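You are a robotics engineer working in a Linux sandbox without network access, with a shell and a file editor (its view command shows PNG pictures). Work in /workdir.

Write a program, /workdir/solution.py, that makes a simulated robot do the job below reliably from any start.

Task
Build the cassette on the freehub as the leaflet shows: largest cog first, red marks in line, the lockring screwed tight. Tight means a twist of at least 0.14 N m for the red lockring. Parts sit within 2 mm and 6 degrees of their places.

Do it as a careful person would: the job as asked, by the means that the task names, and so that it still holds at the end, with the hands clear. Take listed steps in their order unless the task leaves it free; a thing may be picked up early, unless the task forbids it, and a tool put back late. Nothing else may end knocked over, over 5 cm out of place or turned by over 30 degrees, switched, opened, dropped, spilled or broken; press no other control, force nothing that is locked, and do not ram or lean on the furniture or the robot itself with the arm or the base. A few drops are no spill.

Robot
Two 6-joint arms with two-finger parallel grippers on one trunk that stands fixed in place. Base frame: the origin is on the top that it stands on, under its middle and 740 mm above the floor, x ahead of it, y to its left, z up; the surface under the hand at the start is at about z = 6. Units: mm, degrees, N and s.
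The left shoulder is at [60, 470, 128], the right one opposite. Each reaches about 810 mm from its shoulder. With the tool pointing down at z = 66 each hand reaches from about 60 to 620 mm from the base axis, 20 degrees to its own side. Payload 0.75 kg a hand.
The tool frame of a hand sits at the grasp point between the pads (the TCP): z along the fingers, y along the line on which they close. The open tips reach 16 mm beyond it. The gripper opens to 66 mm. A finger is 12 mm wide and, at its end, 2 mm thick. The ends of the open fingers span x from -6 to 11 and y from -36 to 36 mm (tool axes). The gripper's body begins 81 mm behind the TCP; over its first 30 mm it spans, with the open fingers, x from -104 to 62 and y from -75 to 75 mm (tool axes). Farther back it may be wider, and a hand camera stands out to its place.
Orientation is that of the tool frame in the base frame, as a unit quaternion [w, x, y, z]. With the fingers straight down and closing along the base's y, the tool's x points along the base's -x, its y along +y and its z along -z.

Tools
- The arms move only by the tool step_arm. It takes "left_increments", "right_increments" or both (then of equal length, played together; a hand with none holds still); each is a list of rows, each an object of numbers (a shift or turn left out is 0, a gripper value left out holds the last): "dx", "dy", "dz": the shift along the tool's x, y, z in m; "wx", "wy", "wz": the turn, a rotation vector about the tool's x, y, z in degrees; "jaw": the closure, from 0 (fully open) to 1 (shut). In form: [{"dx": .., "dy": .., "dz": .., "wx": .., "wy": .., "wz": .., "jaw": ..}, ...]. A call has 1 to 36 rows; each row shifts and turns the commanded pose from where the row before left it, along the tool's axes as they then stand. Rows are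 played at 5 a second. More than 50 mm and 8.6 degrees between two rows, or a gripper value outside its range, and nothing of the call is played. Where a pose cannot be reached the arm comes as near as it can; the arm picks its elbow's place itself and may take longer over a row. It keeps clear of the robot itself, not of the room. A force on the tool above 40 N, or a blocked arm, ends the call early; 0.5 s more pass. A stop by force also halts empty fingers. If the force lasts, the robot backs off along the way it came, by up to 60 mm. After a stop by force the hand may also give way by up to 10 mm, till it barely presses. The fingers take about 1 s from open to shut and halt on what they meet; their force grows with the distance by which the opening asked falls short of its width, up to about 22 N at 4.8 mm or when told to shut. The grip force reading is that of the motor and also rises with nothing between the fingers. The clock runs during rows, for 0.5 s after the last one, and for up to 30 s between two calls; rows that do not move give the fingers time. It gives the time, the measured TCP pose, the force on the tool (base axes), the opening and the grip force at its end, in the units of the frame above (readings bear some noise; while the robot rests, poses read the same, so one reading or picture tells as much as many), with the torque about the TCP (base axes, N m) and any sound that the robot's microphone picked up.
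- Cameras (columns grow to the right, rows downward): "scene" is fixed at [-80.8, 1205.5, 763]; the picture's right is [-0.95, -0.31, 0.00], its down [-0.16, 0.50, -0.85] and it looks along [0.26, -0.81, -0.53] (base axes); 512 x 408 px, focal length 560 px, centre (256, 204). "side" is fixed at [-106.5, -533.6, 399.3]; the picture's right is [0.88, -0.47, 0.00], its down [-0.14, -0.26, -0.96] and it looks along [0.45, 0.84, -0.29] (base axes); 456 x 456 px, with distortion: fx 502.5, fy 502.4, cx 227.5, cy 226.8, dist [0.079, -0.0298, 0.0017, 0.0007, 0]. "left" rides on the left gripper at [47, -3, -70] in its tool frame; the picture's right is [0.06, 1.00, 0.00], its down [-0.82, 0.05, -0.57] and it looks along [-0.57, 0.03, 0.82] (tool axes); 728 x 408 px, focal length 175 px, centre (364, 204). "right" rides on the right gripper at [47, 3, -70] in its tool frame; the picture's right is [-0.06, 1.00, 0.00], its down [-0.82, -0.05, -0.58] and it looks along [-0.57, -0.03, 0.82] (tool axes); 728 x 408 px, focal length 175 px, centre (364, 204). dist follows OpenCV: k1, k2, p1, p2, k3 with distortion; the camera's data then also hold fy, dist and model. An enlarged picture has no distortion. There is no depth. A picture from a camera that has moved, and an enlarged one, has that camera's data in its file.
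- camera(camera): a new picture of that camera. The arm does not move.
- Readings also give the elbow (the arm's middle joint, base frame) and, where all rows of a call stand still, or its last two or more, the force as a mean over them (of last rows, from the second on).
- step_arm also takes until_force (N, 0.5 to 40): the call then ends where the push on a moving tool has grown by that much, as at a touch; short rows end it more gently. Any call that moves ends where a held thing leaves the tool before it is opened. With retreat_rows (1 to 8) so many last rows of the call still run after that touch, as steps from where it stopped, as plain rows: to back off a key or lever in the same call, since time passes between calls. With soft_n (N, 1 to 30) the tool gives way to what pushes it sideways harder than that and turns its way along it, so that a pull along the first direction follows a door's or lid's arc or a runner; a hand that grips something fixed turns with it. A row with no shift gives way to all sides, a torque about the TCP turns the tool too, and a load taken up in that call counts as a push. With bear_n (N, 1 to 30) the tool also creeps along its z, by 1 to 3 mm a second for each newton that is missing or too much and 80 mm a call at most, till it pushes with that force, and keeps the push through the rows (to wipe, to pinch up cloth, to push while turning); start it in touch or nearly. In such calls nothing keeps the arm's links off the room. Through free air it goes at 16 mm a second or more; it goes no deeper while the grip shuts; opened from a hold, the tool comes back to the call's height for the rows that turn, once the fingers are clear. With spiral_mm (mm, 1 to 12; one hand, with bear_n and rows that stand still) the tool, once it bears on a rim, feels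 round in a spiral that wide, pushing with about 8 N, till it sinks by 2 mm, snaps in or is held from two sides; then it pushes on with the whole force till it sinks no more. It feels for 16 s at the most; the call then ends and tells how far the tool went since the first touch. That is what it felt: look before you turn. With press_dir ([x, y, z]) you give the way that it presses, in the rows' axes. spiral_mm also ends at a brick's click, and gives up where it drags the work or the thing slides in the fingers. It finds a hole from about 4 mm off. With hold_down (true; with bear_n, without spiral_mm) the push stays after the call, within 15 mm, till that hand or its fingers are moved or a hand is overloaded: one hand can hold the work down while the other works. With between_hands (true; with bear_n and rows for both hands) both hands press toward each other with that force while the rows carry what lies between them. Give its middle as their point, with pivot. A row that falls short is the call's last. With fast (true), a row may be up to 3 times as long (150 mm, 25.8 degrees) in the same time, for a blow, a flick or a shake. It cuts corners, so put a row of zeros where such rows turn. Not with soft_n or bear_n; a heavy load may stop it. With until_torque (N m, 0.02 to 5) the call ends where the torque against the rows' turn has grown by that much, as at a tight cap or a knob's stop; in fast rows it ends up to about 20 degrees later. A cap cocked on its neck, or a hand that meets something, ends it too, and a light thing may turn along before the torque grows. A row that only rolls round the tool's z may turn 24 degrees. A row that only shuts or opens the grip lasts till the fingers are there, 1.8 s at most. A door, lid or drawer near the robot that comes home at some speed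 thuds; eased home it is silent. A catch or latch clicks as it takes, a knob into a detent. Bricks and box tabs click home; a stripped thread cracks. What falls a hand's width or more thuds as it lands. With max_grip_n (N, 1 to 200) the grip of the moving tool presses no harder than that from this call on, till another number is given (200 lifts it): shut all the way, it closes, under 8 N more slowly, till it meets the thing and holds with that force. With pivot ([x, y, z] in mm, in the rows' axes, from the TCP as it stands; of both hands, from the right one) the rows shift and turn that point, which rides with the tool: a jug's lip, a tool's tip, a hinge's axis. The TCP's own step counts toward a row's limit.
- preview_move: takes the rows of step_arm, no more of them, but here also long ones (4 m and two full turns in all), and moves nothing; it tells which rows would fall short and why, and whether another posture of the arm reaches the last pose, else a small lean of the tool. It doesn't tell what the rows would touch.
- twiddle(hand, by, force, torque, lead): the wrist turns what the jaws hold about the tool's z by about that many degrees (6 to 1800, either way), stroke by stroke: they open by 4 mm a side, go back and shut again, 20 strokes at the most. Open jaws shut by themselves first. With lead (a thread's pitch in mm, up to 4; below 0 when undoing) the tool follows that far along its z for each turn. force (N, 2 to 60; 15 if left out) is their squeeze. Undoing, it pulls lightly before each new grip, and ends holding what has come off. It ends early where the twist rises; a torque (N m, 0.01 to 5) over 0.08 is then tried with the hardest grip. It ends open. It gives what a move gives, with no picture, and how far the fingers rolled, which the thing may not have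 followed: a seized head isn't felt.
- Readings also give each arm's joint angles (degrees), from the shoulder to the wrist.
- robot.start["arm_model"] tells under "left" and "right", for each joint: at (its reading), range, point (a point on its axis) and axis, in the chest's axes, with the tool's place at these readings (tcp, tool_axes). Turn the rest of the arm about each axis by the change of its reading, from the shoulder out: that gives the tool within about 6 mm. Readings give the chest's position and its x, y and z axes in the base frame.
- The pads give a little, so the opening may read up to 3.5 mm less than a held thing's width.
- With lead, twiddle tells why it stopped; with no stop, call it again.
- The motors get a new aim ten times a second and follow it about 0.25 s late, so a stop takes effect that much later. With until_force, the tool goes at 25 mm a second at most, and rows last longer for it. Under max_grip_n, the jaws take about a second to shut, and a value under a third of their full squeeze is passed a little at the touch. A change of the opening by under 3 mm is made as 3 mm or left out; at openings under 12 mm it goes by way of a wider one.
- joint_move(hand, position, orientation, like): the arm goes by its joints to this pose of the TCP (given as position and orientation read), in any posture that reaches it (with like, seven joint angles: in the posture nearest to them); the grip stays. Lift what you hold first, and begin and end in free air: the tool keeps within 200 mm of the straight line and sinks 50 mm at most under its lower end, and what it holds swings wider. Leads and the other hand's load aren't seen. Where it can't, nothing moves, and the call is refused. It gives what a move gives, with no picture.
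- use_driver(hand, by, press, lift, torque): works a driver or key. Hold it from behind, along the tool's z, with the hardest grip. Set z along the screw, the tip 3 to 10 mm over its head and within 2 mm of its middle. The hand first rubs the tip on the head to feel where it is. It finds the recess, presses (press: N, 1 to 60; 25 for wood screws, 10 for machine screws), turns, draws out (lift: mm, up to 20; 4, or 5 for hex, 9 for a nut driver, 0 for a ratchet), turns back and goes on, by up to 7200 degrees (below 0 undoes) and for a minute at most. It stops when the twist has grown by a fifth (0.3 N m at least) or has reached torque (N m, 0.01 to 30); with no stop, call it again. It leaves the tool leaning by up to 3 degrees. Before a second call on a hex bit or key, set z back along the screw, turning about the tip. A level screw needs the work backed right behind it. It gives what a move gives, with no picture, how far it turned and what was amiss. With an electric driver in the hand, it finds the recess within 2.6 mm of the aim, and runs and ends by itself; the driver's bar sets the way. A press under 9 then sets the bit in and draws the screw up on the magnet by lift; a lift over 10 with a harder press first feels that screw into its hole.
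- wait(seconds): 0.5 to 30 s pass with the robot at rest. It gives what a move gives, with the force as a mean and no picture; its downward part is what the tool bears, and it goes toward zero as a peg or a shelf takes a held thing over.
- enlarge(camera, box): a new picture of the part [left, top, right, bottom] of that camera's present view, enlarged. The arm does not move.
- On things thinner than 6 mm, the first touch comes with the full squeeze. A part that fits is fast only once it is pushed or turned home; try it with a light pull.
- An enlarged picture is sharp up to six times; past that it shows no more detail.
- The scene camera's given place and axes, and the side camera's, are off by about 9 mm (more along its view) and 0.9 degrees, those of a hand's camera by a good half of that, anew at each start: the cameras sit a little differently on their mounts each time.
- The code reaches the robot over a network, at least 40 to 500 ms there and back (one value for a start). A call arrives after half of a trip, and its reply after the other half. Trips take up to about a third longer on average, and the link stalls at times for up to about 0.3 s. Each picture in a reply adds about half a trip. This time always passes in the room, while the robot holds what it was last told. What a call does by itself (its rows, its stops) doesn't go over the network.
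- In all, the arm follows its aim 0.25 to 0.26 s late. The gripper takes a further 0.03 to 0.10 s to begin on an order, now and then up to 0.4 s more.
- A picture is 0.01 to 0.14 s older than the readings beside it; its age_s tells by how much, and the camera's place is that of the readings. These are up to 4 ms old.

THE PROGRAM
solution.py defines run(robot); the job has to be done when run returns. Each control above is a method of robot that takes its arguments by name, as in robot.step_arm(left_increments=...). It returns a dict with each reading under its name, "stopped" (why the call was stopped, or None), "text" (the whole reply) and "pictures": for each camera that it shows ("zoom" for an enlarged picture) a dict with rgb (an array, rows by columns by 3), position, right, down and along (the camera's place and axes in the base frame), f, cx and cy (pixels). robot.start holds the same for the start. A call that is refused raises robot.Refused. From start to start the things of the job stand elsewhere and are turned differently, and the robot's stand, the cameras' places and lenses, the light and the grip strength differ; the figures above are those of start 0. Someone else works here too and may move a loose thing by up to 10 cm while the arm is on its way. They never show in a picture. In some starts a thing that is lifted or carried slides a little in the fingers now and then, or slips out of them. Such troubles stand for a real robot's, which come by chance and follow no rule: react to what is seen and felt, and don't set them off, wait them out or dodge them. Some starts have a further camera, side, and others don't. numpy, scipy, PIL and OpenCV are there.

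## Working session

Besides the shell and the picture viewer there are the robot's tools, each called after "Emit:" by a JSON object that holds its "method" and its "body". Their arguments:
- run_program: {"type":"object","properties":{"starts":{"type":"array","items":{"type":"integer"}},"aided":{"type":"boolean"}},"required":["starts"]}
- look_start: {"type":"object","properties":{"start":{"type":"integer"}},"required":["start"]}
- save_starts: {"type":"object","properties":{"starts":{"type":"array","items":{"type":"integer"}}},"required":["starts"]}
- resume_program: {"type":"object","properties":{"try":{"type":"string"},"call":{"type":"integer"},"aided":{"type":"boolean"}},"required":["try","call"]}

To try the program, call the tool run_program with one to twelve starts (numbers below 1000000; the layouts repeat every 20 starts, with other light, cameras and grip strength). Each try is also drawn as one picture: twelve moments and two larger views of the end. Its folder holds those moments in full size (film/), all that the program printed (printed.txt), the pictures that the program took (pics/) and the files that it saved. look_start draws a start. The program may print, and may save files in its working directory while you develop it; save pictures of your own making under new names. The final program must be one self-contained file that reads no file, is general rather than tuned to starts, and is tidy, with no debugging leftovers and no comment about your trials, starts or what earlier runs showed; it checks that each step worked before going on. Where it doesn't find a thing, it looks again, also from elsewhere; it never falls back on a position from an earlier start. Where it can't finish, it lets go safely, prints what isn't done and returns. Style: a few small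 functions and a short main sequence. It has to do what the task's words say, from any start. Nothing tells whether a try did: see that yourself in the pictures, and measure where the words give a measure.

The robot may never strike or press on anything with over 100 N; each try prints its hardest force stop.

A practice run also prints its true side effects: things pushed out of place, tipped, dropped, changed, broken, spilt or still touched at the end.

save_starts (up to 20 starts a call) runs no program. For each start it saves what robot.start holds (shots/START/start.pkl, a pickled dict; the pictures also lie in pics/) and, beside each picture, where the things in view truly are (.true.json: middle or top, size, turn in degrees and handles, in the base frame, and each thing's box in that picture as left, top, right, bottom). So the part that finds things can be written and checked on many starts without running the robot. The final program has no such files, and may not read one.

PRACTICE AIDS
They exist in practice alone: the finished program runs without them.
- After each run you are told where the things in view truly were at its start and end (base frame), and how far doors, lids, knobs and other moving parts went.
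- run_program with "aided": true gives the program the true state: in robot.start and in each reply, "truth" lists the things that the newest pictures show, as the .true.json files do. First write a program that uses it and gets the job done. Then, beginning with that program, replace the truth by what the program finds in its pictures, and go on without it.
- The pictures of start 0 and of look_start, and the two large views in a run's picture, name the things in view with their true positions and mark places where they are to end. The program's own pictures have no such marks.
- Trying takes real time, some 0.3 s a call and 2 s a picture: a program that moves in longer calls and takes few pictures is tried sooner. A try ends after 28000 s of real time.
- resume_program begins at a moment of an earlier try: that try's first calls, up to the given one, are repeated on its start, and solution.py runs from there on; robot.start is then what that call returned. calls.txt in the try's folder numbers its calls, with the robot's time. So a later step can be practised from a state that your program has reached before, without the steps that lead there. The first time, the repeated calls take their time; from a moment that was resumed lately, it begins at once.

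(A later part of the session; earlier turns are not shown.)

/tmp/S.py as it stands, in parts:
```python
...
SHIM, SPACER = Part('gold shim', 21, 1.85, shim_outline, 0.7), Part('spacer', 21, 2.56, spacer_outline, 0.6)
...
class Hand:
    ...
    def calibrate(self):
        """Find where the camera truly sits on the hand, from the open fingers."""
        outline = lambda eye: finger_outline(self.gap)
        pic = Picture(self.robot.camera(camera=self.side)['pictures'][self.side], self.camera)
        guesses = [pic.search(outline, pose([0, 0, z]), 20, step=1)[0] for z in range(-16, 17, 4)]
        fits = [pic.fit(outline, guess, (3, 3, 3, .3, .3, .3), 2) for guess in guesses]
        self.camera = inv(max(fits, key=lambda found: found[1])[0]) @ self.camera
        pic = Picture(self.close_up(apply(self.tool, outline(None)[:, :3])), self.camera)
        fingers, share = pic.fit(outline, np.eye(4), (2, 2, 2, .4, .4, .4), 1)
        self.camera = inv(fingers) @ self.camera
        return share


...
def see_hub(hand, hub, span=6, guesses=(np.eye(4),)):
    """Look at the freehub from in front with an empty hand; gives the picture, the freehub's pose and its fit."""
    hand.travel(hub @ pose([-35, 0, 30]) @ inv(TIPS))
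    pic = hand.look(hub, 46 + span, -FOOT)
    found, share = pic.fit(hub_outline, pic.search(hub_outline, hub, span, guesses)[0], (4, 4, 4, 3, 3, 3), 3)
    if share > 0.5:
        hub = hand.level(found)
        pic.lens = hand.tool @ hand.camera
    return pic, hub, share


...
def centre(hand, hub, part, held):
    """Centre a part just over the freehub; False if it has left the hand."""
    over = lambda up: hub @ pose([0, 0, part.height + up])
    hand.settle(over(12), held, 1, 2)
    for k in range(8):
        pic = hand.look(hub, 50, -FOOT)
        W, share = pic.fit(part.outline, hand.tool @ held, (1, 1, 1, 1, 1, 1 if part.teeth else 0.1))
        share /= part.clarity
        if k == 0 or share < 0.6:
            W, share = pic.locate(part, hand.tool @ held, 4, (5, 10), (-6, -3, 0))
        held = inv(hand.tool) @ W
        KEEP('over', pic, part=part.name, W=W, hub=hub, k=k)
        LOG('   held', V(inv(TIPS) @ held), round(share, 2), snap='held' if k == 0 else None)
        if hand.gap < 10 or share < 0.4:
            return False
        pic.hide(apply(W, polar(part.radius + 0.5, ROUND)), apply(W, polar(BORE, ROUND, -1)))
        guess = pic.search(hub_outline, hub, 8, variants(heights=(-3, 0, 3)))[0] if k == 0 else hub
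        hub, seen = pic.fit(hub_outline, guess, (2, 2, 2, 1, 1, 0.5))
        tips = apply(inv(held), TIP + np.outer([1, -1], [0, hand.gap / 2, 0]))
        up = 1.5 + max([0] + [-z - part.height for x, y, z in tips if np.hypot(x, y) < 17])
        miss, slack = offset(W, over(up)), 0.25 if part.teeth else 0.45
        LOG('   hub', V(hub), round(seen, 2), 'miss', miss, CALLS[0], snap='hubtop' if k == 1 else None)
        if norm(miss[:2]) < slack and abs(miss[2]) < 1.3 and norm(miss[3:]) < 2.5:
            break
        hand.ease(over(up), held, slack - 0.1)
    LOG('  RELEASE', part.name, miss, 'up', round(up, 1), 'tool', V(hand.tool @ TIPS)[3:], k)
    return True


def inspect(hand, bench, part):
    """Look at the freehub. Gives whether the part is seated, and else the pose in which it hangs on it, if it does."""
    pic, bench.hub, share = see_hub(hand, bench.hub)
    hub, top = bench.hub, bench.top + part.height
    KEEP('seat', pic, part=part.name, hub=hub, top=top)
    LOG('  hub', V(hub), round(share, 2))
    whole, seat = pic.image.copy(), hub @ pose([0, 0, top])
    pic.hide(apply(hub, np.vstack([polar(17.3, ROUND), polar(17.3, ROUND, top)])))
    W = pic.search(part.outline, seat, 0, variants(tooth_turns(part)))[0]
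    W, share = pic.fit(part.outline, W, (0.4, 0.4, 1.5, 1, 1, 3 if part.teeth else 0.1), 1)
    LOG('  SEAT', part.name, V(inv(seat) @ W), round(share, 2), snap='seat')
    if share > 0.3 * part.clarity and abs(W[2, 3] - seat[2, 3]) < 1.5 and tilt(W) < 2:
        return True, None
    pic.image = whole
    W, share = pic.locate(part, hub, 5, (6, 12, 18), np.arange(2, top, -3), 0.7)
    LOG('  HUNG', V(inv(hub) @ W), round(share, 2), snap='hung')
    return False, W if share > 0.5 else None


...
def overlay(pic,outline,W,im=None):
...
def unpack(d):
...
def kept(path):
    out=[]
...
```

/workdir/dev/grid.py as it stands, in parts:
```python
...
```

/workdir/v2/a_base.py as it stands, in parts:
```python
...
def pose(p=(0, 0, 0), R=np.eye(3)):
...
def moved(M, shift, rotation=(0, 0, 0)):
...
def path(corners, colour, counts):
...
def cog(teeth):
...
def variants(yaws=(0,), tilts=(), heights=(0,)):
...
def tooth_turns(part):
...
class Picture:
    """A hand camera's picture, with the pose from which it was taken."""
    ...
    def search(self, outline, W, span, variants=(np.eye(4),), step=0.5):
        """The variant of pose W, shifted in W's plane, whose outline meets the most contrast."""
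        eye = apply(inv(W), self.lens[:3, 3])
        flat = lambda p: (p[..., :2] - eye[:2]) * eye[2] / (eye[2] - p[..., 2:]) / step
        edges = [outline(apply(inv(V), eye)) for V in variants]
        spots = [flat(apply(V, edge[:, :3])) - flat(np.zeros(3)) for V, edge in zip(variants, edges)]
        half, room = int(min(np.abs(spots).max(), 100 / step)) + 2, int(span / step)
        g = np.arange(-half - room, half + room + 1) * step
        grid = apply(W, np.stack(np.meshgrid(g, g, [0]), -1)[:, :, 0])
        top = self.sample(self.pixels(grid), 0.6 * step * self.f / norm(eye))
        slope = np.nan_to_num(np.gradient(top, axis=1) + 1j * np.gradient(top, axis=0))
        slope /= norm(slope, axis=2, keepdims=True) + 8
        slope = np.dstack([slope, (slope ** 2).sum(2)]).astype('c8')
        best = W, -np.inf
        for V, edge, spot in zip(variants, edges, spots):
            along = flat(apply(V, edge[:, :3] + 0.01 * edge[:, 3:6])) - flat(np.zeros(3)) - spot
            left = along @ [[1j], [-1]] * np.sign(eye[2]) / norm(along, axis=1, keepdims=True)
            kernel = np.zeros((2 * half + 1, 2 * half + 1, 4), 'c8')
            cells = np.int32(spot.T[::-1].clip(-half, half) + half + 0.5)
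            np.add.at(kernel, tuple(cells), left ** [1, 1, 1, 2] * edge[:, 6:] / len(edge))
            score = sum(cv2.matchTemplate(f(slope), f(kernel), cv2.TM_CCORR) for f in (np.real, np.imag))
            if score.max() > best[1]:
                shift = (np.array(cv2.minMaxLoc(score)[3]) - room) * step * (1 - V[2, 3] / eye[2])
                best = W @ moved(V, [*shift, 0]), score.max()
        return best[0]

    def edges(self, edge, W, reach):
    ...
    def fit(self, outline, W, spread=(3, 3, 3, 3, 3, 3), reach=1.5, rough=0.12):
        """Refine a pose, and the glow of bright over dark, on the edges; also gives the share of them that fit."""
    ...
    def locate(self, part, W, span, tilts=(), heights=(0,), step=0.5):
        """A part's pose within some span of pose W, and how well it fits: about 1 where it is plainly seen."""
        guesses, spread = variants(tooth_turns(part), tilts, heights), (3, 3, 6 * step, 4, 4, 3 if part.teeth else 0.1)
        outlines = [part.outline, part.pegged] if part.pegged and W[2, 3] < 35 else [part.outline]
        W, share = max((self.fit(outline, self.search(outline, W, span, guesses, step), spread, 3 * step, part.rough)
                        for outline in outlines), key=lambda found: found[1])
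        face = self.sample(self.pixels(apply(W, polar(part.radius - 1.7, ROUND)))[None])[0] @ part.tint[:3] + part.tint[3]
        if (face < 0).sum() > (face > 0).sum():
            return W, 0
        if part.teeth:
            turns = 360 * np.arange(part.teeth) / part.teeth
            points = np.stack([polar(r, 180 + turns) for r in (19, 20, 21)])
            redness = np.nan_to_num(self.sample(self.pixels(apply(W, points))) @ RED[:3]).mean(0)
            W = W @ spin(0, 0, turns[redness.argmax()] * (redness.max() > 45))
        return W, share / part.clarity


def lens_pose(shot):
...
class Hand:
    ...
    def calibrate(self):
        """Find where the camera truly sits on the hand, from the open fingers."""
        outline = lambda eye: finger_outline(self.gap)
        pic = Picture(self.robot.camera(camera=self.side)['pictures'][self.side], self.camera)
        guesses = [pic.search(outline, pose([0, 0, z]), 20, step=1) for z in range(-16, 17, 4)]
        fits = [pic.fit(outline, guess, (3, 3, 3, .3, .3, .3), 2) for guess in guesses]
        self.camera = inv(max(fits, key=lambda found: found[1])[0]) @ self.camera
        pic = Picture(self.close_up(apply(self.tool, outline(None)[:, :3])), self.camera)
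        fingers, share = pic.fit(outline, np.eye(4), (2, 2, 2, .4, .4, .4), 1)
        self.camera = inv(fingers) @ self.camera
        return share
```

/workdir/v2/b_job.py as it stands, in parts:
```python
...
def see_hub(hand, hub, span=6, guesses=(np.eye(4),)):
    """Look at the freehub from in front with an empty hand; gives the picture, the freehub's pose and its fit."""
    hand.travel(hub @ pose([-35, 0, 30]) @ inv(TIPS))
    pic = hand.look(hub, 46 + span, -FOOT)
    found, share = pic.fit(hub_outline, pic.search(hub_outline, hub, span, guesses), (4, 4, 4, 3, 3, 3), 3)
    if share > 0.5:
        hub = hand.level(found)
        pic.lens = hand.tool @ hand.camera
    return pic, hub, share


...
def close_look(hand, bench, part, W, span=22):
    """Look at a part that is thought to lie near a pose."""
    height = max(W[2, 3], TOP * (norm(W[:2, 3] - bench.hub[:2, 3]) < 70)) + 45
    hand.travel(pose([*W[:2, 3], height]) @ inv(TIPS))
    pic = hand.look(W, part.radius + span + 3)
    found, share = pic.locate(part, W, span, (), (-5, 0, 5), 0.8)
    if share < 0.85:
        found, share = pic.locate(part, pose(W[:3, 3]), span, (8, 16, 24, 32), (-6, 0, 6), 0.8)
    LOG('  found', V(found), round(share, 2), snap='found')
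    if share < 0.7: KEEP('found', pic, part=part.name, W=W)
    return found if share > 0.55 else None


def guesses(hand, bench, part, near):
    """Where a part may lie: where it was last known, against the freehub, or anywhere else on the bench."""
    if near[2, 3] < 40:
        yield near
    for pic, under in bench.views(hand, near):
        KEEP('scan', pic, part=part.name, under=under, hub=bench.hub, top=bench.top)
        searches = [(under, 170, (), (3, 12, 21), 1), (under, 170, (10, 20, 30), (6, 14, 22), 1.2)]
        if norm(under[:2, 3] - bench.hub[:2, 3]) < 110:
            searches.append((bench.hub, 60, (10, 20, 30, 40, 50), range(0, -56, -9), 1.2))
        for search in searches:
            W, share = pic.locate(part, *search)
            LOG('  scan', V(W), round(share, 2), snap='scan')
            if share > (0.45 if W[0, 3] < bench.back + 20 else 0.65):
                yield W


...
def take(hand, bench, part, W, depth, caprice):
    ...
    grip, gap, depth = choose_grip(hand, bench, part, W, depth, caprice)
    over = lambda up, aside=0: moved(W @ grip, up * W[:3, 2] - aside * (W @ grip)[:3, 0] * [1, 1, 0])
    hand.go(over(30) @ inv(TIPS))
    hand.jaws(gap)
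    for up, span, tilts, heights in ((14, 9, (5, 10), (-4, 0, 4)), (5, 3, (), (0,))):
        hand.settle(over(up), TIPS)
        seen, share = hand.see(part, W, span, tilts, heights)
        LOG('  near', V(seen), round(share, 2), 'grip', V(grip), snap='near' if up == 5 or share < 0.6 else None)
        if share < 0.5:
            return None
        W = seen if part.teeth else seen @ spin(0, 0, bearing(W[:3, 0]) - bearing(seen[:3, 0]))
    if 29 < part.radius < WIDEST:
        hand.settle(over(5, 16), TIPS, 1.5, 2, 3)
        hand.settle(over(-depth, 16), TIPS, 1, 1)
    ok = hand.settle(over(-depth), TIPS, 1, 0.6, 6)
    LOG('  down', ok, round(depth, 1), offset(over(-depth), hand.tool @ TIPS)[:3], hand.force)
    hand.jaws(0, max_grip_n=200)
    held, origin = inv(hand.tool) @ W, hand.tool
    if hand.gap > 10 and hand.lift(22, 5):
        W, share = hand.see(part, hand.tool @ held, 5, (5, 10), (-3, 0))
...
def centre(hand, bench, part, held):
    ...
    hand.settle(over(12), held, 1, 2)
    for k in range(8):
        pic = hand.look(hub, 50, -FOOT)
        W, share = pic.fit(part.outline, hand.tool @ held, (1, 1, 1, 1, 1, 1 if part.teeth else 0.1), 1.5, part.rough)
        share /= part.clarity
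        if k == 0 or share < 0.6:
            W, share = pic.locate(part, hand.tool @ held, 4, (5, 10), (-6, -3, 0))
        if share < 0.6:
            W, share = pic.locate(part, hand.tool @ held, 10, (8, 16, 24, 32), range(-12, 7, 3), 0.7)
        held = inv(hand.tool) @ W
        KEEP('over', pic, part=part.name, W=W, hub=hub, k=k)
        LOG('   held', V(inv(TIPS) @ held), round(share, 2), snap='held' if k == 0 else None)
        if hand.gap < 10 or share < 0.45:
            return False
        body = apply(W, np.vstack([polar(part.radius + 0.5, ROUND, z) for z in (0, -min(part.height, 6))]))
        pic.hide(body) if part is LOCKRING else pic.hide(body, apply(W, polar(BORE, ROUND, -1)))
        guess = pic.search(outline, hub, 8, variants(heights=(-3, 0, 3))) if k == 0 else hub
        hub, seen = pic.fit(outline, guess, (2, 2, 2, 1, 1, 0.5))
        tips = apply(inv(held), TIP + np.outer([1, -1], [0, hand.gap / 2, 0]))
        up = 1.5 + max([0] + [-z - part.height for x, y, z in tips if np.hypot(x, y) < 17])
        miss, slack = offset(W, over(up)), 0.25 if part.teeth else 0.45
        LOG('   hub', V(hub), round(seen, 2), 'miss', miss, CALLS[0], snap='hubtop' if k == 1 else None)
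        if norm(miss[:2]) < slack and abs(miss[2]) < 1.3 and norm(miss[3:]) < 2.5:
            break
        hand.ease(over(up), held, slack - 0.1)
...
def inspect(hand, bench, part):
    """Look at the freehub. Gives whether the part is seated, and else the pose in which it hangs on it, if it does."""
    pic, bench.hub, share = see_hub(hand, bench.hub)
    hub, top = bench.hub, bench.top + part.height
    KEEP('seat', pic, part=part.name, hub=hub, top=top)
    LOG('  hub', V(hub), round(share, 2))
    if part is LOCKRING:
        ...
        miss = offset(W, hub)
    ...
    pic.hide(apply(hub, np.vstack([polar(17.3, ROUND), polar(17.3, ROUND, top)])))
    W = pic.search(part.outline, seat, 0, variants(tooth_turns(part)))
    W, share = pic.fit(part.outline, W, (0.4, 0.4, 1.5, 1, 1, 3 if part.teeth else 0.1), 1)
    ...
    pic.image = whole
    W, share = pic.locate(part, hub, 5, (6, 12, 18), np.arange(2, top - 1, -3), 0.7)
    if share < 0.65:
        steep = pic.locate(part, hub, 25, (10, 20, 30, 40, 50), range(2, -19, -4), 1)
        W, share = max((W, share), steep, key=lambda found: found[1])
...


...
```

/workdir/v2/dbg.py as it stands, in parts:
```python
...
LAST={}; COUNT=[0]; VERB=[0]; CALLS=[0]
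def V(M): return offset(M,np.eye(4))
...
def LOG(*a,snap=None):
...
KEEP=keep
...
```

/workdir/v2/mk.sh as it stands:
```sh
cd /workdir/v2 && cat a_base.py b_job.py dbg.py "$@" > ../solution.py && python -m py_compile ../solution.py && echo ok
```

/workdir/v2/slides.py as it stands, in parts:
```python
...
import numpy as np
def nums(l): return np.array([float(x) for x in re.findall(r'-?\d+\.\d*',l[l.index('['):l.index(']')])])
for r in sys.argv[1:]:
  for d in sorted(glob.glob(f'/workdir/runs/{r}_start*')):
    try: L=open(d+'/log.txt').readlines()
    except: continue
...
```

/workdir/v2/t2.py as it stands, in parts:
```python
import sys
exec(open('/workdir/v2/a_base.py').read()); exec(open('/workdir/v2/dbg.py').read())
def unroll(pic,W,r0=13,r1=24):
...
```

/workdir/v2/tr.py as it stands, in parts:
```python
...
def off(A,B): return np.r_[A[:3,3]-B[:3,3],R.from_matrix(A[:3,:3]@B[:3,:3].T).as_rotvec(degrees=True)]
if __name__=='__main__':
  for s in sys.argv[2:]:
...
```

```bash
cd /workdir && python - <<'E'
a=open('v2/a_base.py').read()
a=a.replace('''        """The variant of pose W, shifted in W's plane, whose outline meets the most contrast."""''','''        """The variants of pose W, each shifted in W's plane to where its outline meets the most contrast; best first."""''')
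a=a.replace('''        best = W, -np.inf
''','''        matches = []
''')
a=a.replace('''            if score.max() > best[1]:
                shift = (np.array(cv2.minMaxLoc(score)[3]) - room) * step * (1 - V[2, 3] / eye[2])
                best = W @ moved(V, [*shift, 0]), score.max()
        return best[0]
''','''            shift = (np.array(cv2.minMaxLoc(score)[3]) - room) * step * (1 - V[2, 3] / eye[2])
            matches.append((score.max(), W @ moved(V, [*shift, 0])))
        return [M for _, M in sorted(matches, key=lambda match: -match[0])]
''')
a=a.replace('''        W, share = max((self.fit(outline, self.search(outline, W, span, guesses, step), spread, 3 * step, part.rough)
                        for outline in outlines), key=lambda found: found[1])
''','''        fits = [(*self.fit(outline, guess, spread, 3 * step, part.rough), outline) for outline in outlines
                for guess in self.search(outline, W, span, guesses, step)[:1 + len(guesses) // NK[0]]]
        W, _, outline = max(fits, key=lambda found: found[1])
        W, share = self.fit(outline, W, spread, 3 * step, part.rough)
''')
a=a.replace("guesses = [pic.search(outline, pose([0, 0, z]), 20, step=1) for z","guesses = [pic.search(outline, pose([0, 0, z]), 20, step=1)[0] for z")
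open('v2/a_base.py','w').write(a)
b=open('v2/b_job.py').read()
b=b.replace("pic.search(hub_outline, hub, span, guesses), (4","pic.search(hub_outline, hub, span, guesses)[0], (4")
b=b.replace("variants(heights=(-3, 0, 3))) if k == 0","variants(heights=(-3, 0, 3)))[0] if k == 0")
b=b.replace("W = pic.search(part.outline, seat, 0, variants(tooth_turns(part)))","W = pic.search(part.outline, seat, 0, variants(tooth_turns(part)))[0]")
b=b.replace('''        if share < 0.5:
            return None
        W = seen if''','''        if share < 0.5:
            KEEP('near', LAST['pic'], part=part.name, W=W)
            return None
        W = seen if''')
open('v2/b_job.py','w').write(b)
E
echo "NK=[30]" >> v2/dbg.py; grep -n "search(" v2/b_job.py v2/a_base.py | cut -c1-140
cat > dev/bench1.py <<'E'
import sys,json,re,glob,os; sys.path.insert(0,'/tmp')
from S import *
def load(f):
    j=json.load(open(f[:-4]+'.json')); j['rgb']=cv2.imread(f)[...,::-1].copy(); return Picture(j,lens_pose(j))
def build():
    cases=[]
    for d in sorted(glob.glob('/workdir/runs/038_start*')):
        pngs=sorted(glob.glob(d+'/pics/*_zoom.png')); small=np.array([cv2.resize(cv2.imread(f),(32,18),interpolation=cv2.INTER_AREA) for f in pngs]).astype('f4')
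        for l in open(d+'/log.txt'):
            m=re.match(r'(\d+)-tooth',l)
            if m: n=int(m.group(1))
            if l.startswith('  found'):
                v=np.array([float(x) for x in re.findall(r'-?\d+\.\d*',l[l.index('['):l.index(']')])]); k=int(l.split('#')[1]); q=float(l[l.index(']')+1:].split()[0])
                if np.hypot(*v[3:5])<8 or v[2]>35: continue
                s=cv2.resize(cv2.imread(f'{d}/{k:03d}_found.jpg'),(32,18),interpolation=cv2.INTER_AREA); f=pngs[np.abs(small-s).mean((1,2,3)).argmin()]
                cases.append((f,n,v[:3],q))
    return cases
if __name__=='__main__':
    if not os.path.exists('/tmp/cases.pkl'): pickle.dump(build(),open('/tmp/cases.pkl','wb'))
    cases=pickle.load(open('/tmp/cases.pkl','rb'))
    for nk,tilts,hs,step in eval(sys.argv[1]):
        NK[0]=nk; out=[]; t=time.time()
        for f,n,p,q in cases:
            out.append(load(f).locate(cog(n),pose([*p[:2],20]),30,tilts,hs,step)[1])
        print(nk,tilts,hs,step,np.round(out,2),round((time.time()-t)/len(cases),1),'s')
E
cat v2/a_base.py v2/b_job.py v2/dbg.py > /tmp/S.py; timeout 560 python dev/bench1.py "[(30,(12,24,36),(-4,4),1.0),(10,(12,24,36),(0,),1.2),(10,(15,30),(0,),1.5)]"
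```

```text
v2/b_job.py:64:    found, share = pic.fit(hub_outline, pic.search(hub_outline, hub, span, guesses)[0], (4, 4, 4, 3, 3, 3), 3)
v2/b_job.py:274:        guess = pic.search(outline, hub, 8, variants(heights=(-3, 0, 3)))[0] if k == 0 else hub
v2/b_job.py:300:    W = pic.search(part.outline, seat, 0, variants(tooth_turns(part)))[0]
v2/a_base.py:179:    def search(self, outline, W, span, variants=(np.eye(4),), step=0.5):
v2/a_base.py:241:                for guess in self.search(outline, W, span, guesses, step)[:1 + len(guesses) // NK[0]]]
v2/a_base.py:426:        guesses = [pic.search(outline, pose([0, 0, z]), 20, step=1)[0] for z in range(-16, 17, 4)]
30 (12, 24, 36) (-4, 4) 1.0 [1.   1.   0.99 0.98 1.   0.99 0.98 1.   0.87 0.32 0.32 0.99 1.   0.99 0.98 0.96 1.   0.99 0.99 1.  ] 3.2 s
10 (12, 24, 36) (0,) 1.2 [1.   1.   0.99 0.98 1.   0.99 0.98 1.   0.87 0.32 0.29 0.99 1.   0.99 0.98 0.96 1.   0.99 0.99 1.  ] 1.4 s
10 (15, 30) (0,) 1.5 [1.   1.   0.99 0.98 1.   0.99 0.98 1.   0.87 0.3  0.28 0.99 1.   0.99 0.98 0.96 1.   0.99 0.99 1.  ] 0.6 s
```

```bash
cd /workdir && cat > dev/bench2.py <<'E'
import sys; sys.path.insert(0,'/tmp')
from S import *
C=[]
def add(run,tag,name,part,idx=-1):
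    k=[k for k in kept(f'/workdir/runs/{run}/kept.pkl') if k['tag']==tag and k['part'].startswith(name)][idx]; C.append((run,unpack(k['pic']),part,k['hub']))
add('038_start1','seat','18',cog(18)); add('038_start1','seat','19',cog(19),0); add('037_start11','seat','19',cog(19),0); add('038_start0','seat','17',cog(17),0)
add('030_start3','seat','17',cog(17)); add('023_start0','seat','15',cog(15)); add('023_start3','seat','16',cog(16)); add('023_start1','seat','sp',SPACER,0); add('023_start2','seat','sp',SPACER,0)
for nk,span,tilts,hs,step in eval(sys.argv[1]):
    NK[0]=nk; print(nk,span,tilts,hs,step)
    for i,(run,pic,part,hub) in enumerate(C):
        t=time.time(); W,s=pic.locate(part,hub,span,tilts,hs,step); print(' ',run,part.name[:2],V(inv(hub)@W),round(s,2),round(time.time()-t)); cv2.imwrite(f'/tmp/o{i}.jpg',overlay(pic,part.outline,W))
E
timeout 560 python dev/bench2.py "[(15,20,(15,30,45,60),(0,-8),1.2)]"; python dev/grid.py out 3 300 /tmp/o[0-8].jpg
```

```text
15 20 (15, 30, 45, 60) (0, -8) 1.2
  038_start1 18 [-12.13   4.2   -4.84 -39.57 -19.77  58.71] 0.19 5
  038_start1 19 [ 20.8  -19.95   1.88  10.73  44.72  -2.4 ] 0.19 5
  037_start11 19 [12.41  6.53  1.38 -7.23 59.55 -3.19] 0.12 4
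  038_start0 17 [ 20.48 -13.63   1.03  42.42  27.63  78.92] 0.27 4
  030_start3 17 [ -4.67  -3.13  -1.99  22.86 -33.01  -0.9 ] 0.77 4
  023_start0 15 [-18.53   2.43  -0.54 -10.27  11.35  -4.99] 0.33 4
  023_start3 16 [  0.15 -12.38  -4.57  42.76   0.54   1.18] 0.67 3
  023_start1 sp [ -1.56   0.3   -4.01  -0.19 -29.21  -0.05] 0.87 1
  023_start2 sp [  0.68   1.36  -4.89 -16.48 -10.89  -1.13] 0.67 1
```

View /workdir/view/out.png

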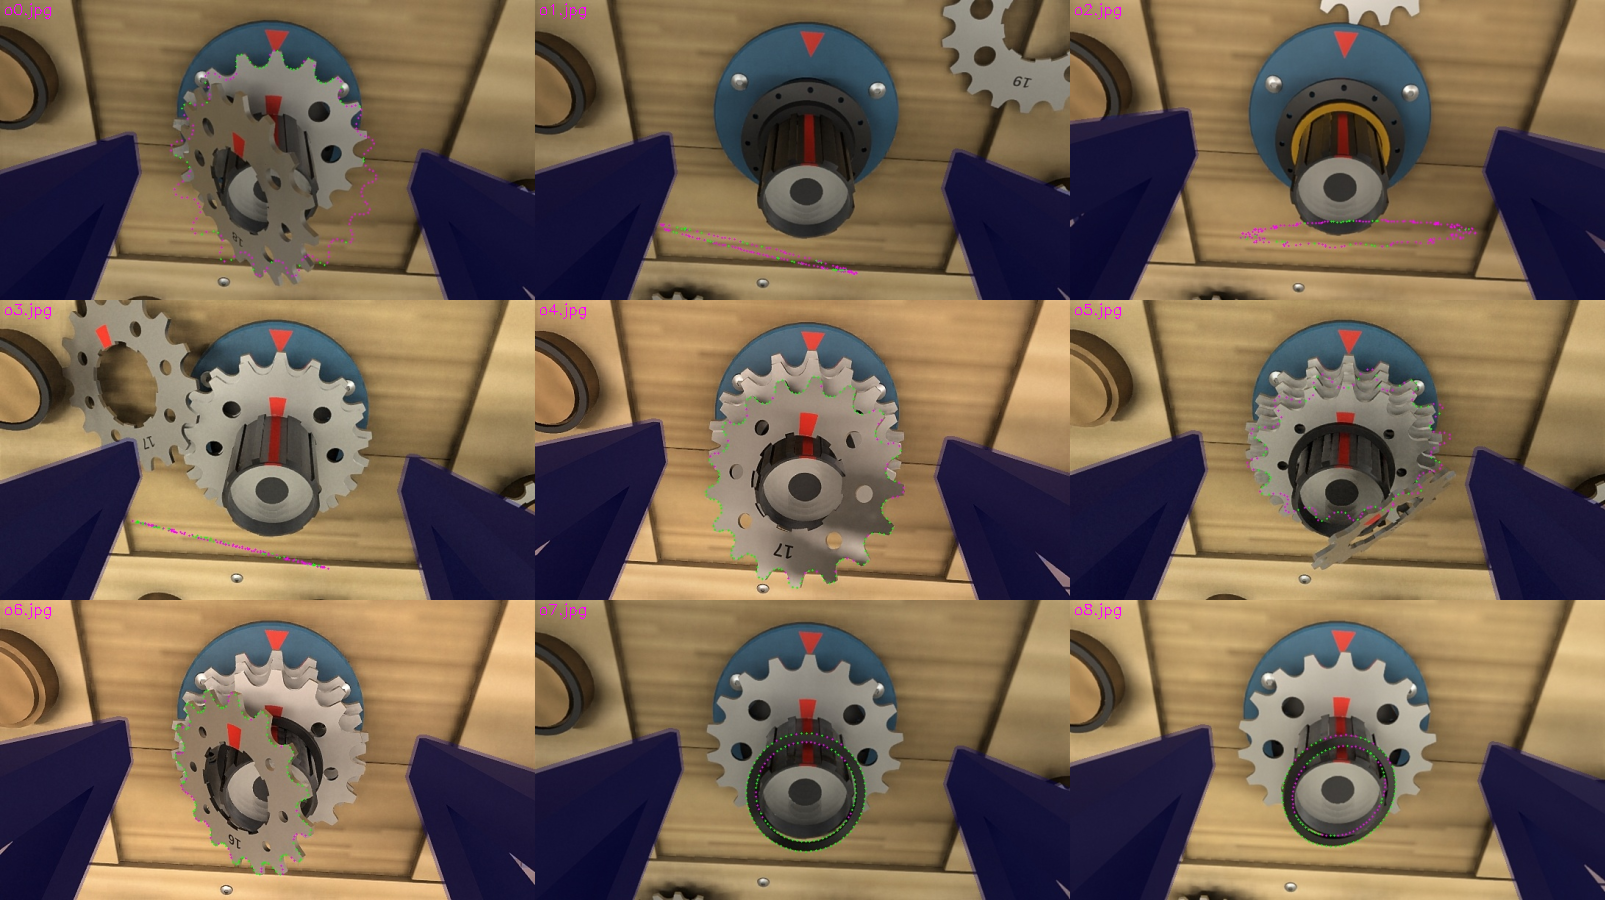

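```bash
cd /workdir && python - <<'E'
a=open('v2/a_base.py').read()
a=a.replace("len(guesses) // NK[0]]","len(guesses) // 15]")
open('v2/a_base.py','w').write(a)
b=open('v2/b_job.py').read()
b=b.replace("span, (8, 16, 24, 32), (-6, 0, 6), 0.8)\n    LOG('  found'","span, (12, 24, 36), (-4, 4), 1)\n    LOG('  found'")
b=b.replace("(under, 170, (10, 20, 30), (6, 14, 22), 1.2)","(under, 170, (15, 30), (10, 20), 1.4)")
b=b.replace("(bench.hub, 60, (10, 20, 30, 40, 50), range(0, -56, -9), 1.2)","(bench.hub, 60, (15, 30, 45), range(-4, -56, -12), 1.4)")
b=b.replace("pic.locate(part, hub, 25, (10, 20, 30, 40, 50), range(2, -19, -4), 1)","pic.locate(part, hub, 15, (15, 30, 45), (1, -5, -11), 1)")
b=b.replace("10, (8, 16, 24, 32), range(-12, 7, 3), 0.7)","10, (12, 24, 36), range(-12, 7, 6), 0.8)")
b=b.replace("pic.locate(part, hub, 5, (6, 12, 18), np.arange(2, top - 1, -3), 0.7)","pic.locate(part, hub, 3, (9, 18), np.arange(2, top - 1, -3), 0.7)")
open('v2/b_job.py','w').write(b)
E
sed -i '/^NK=/d' v2/dbg.py; sh v2/mk.sh
```

```text
ok
```

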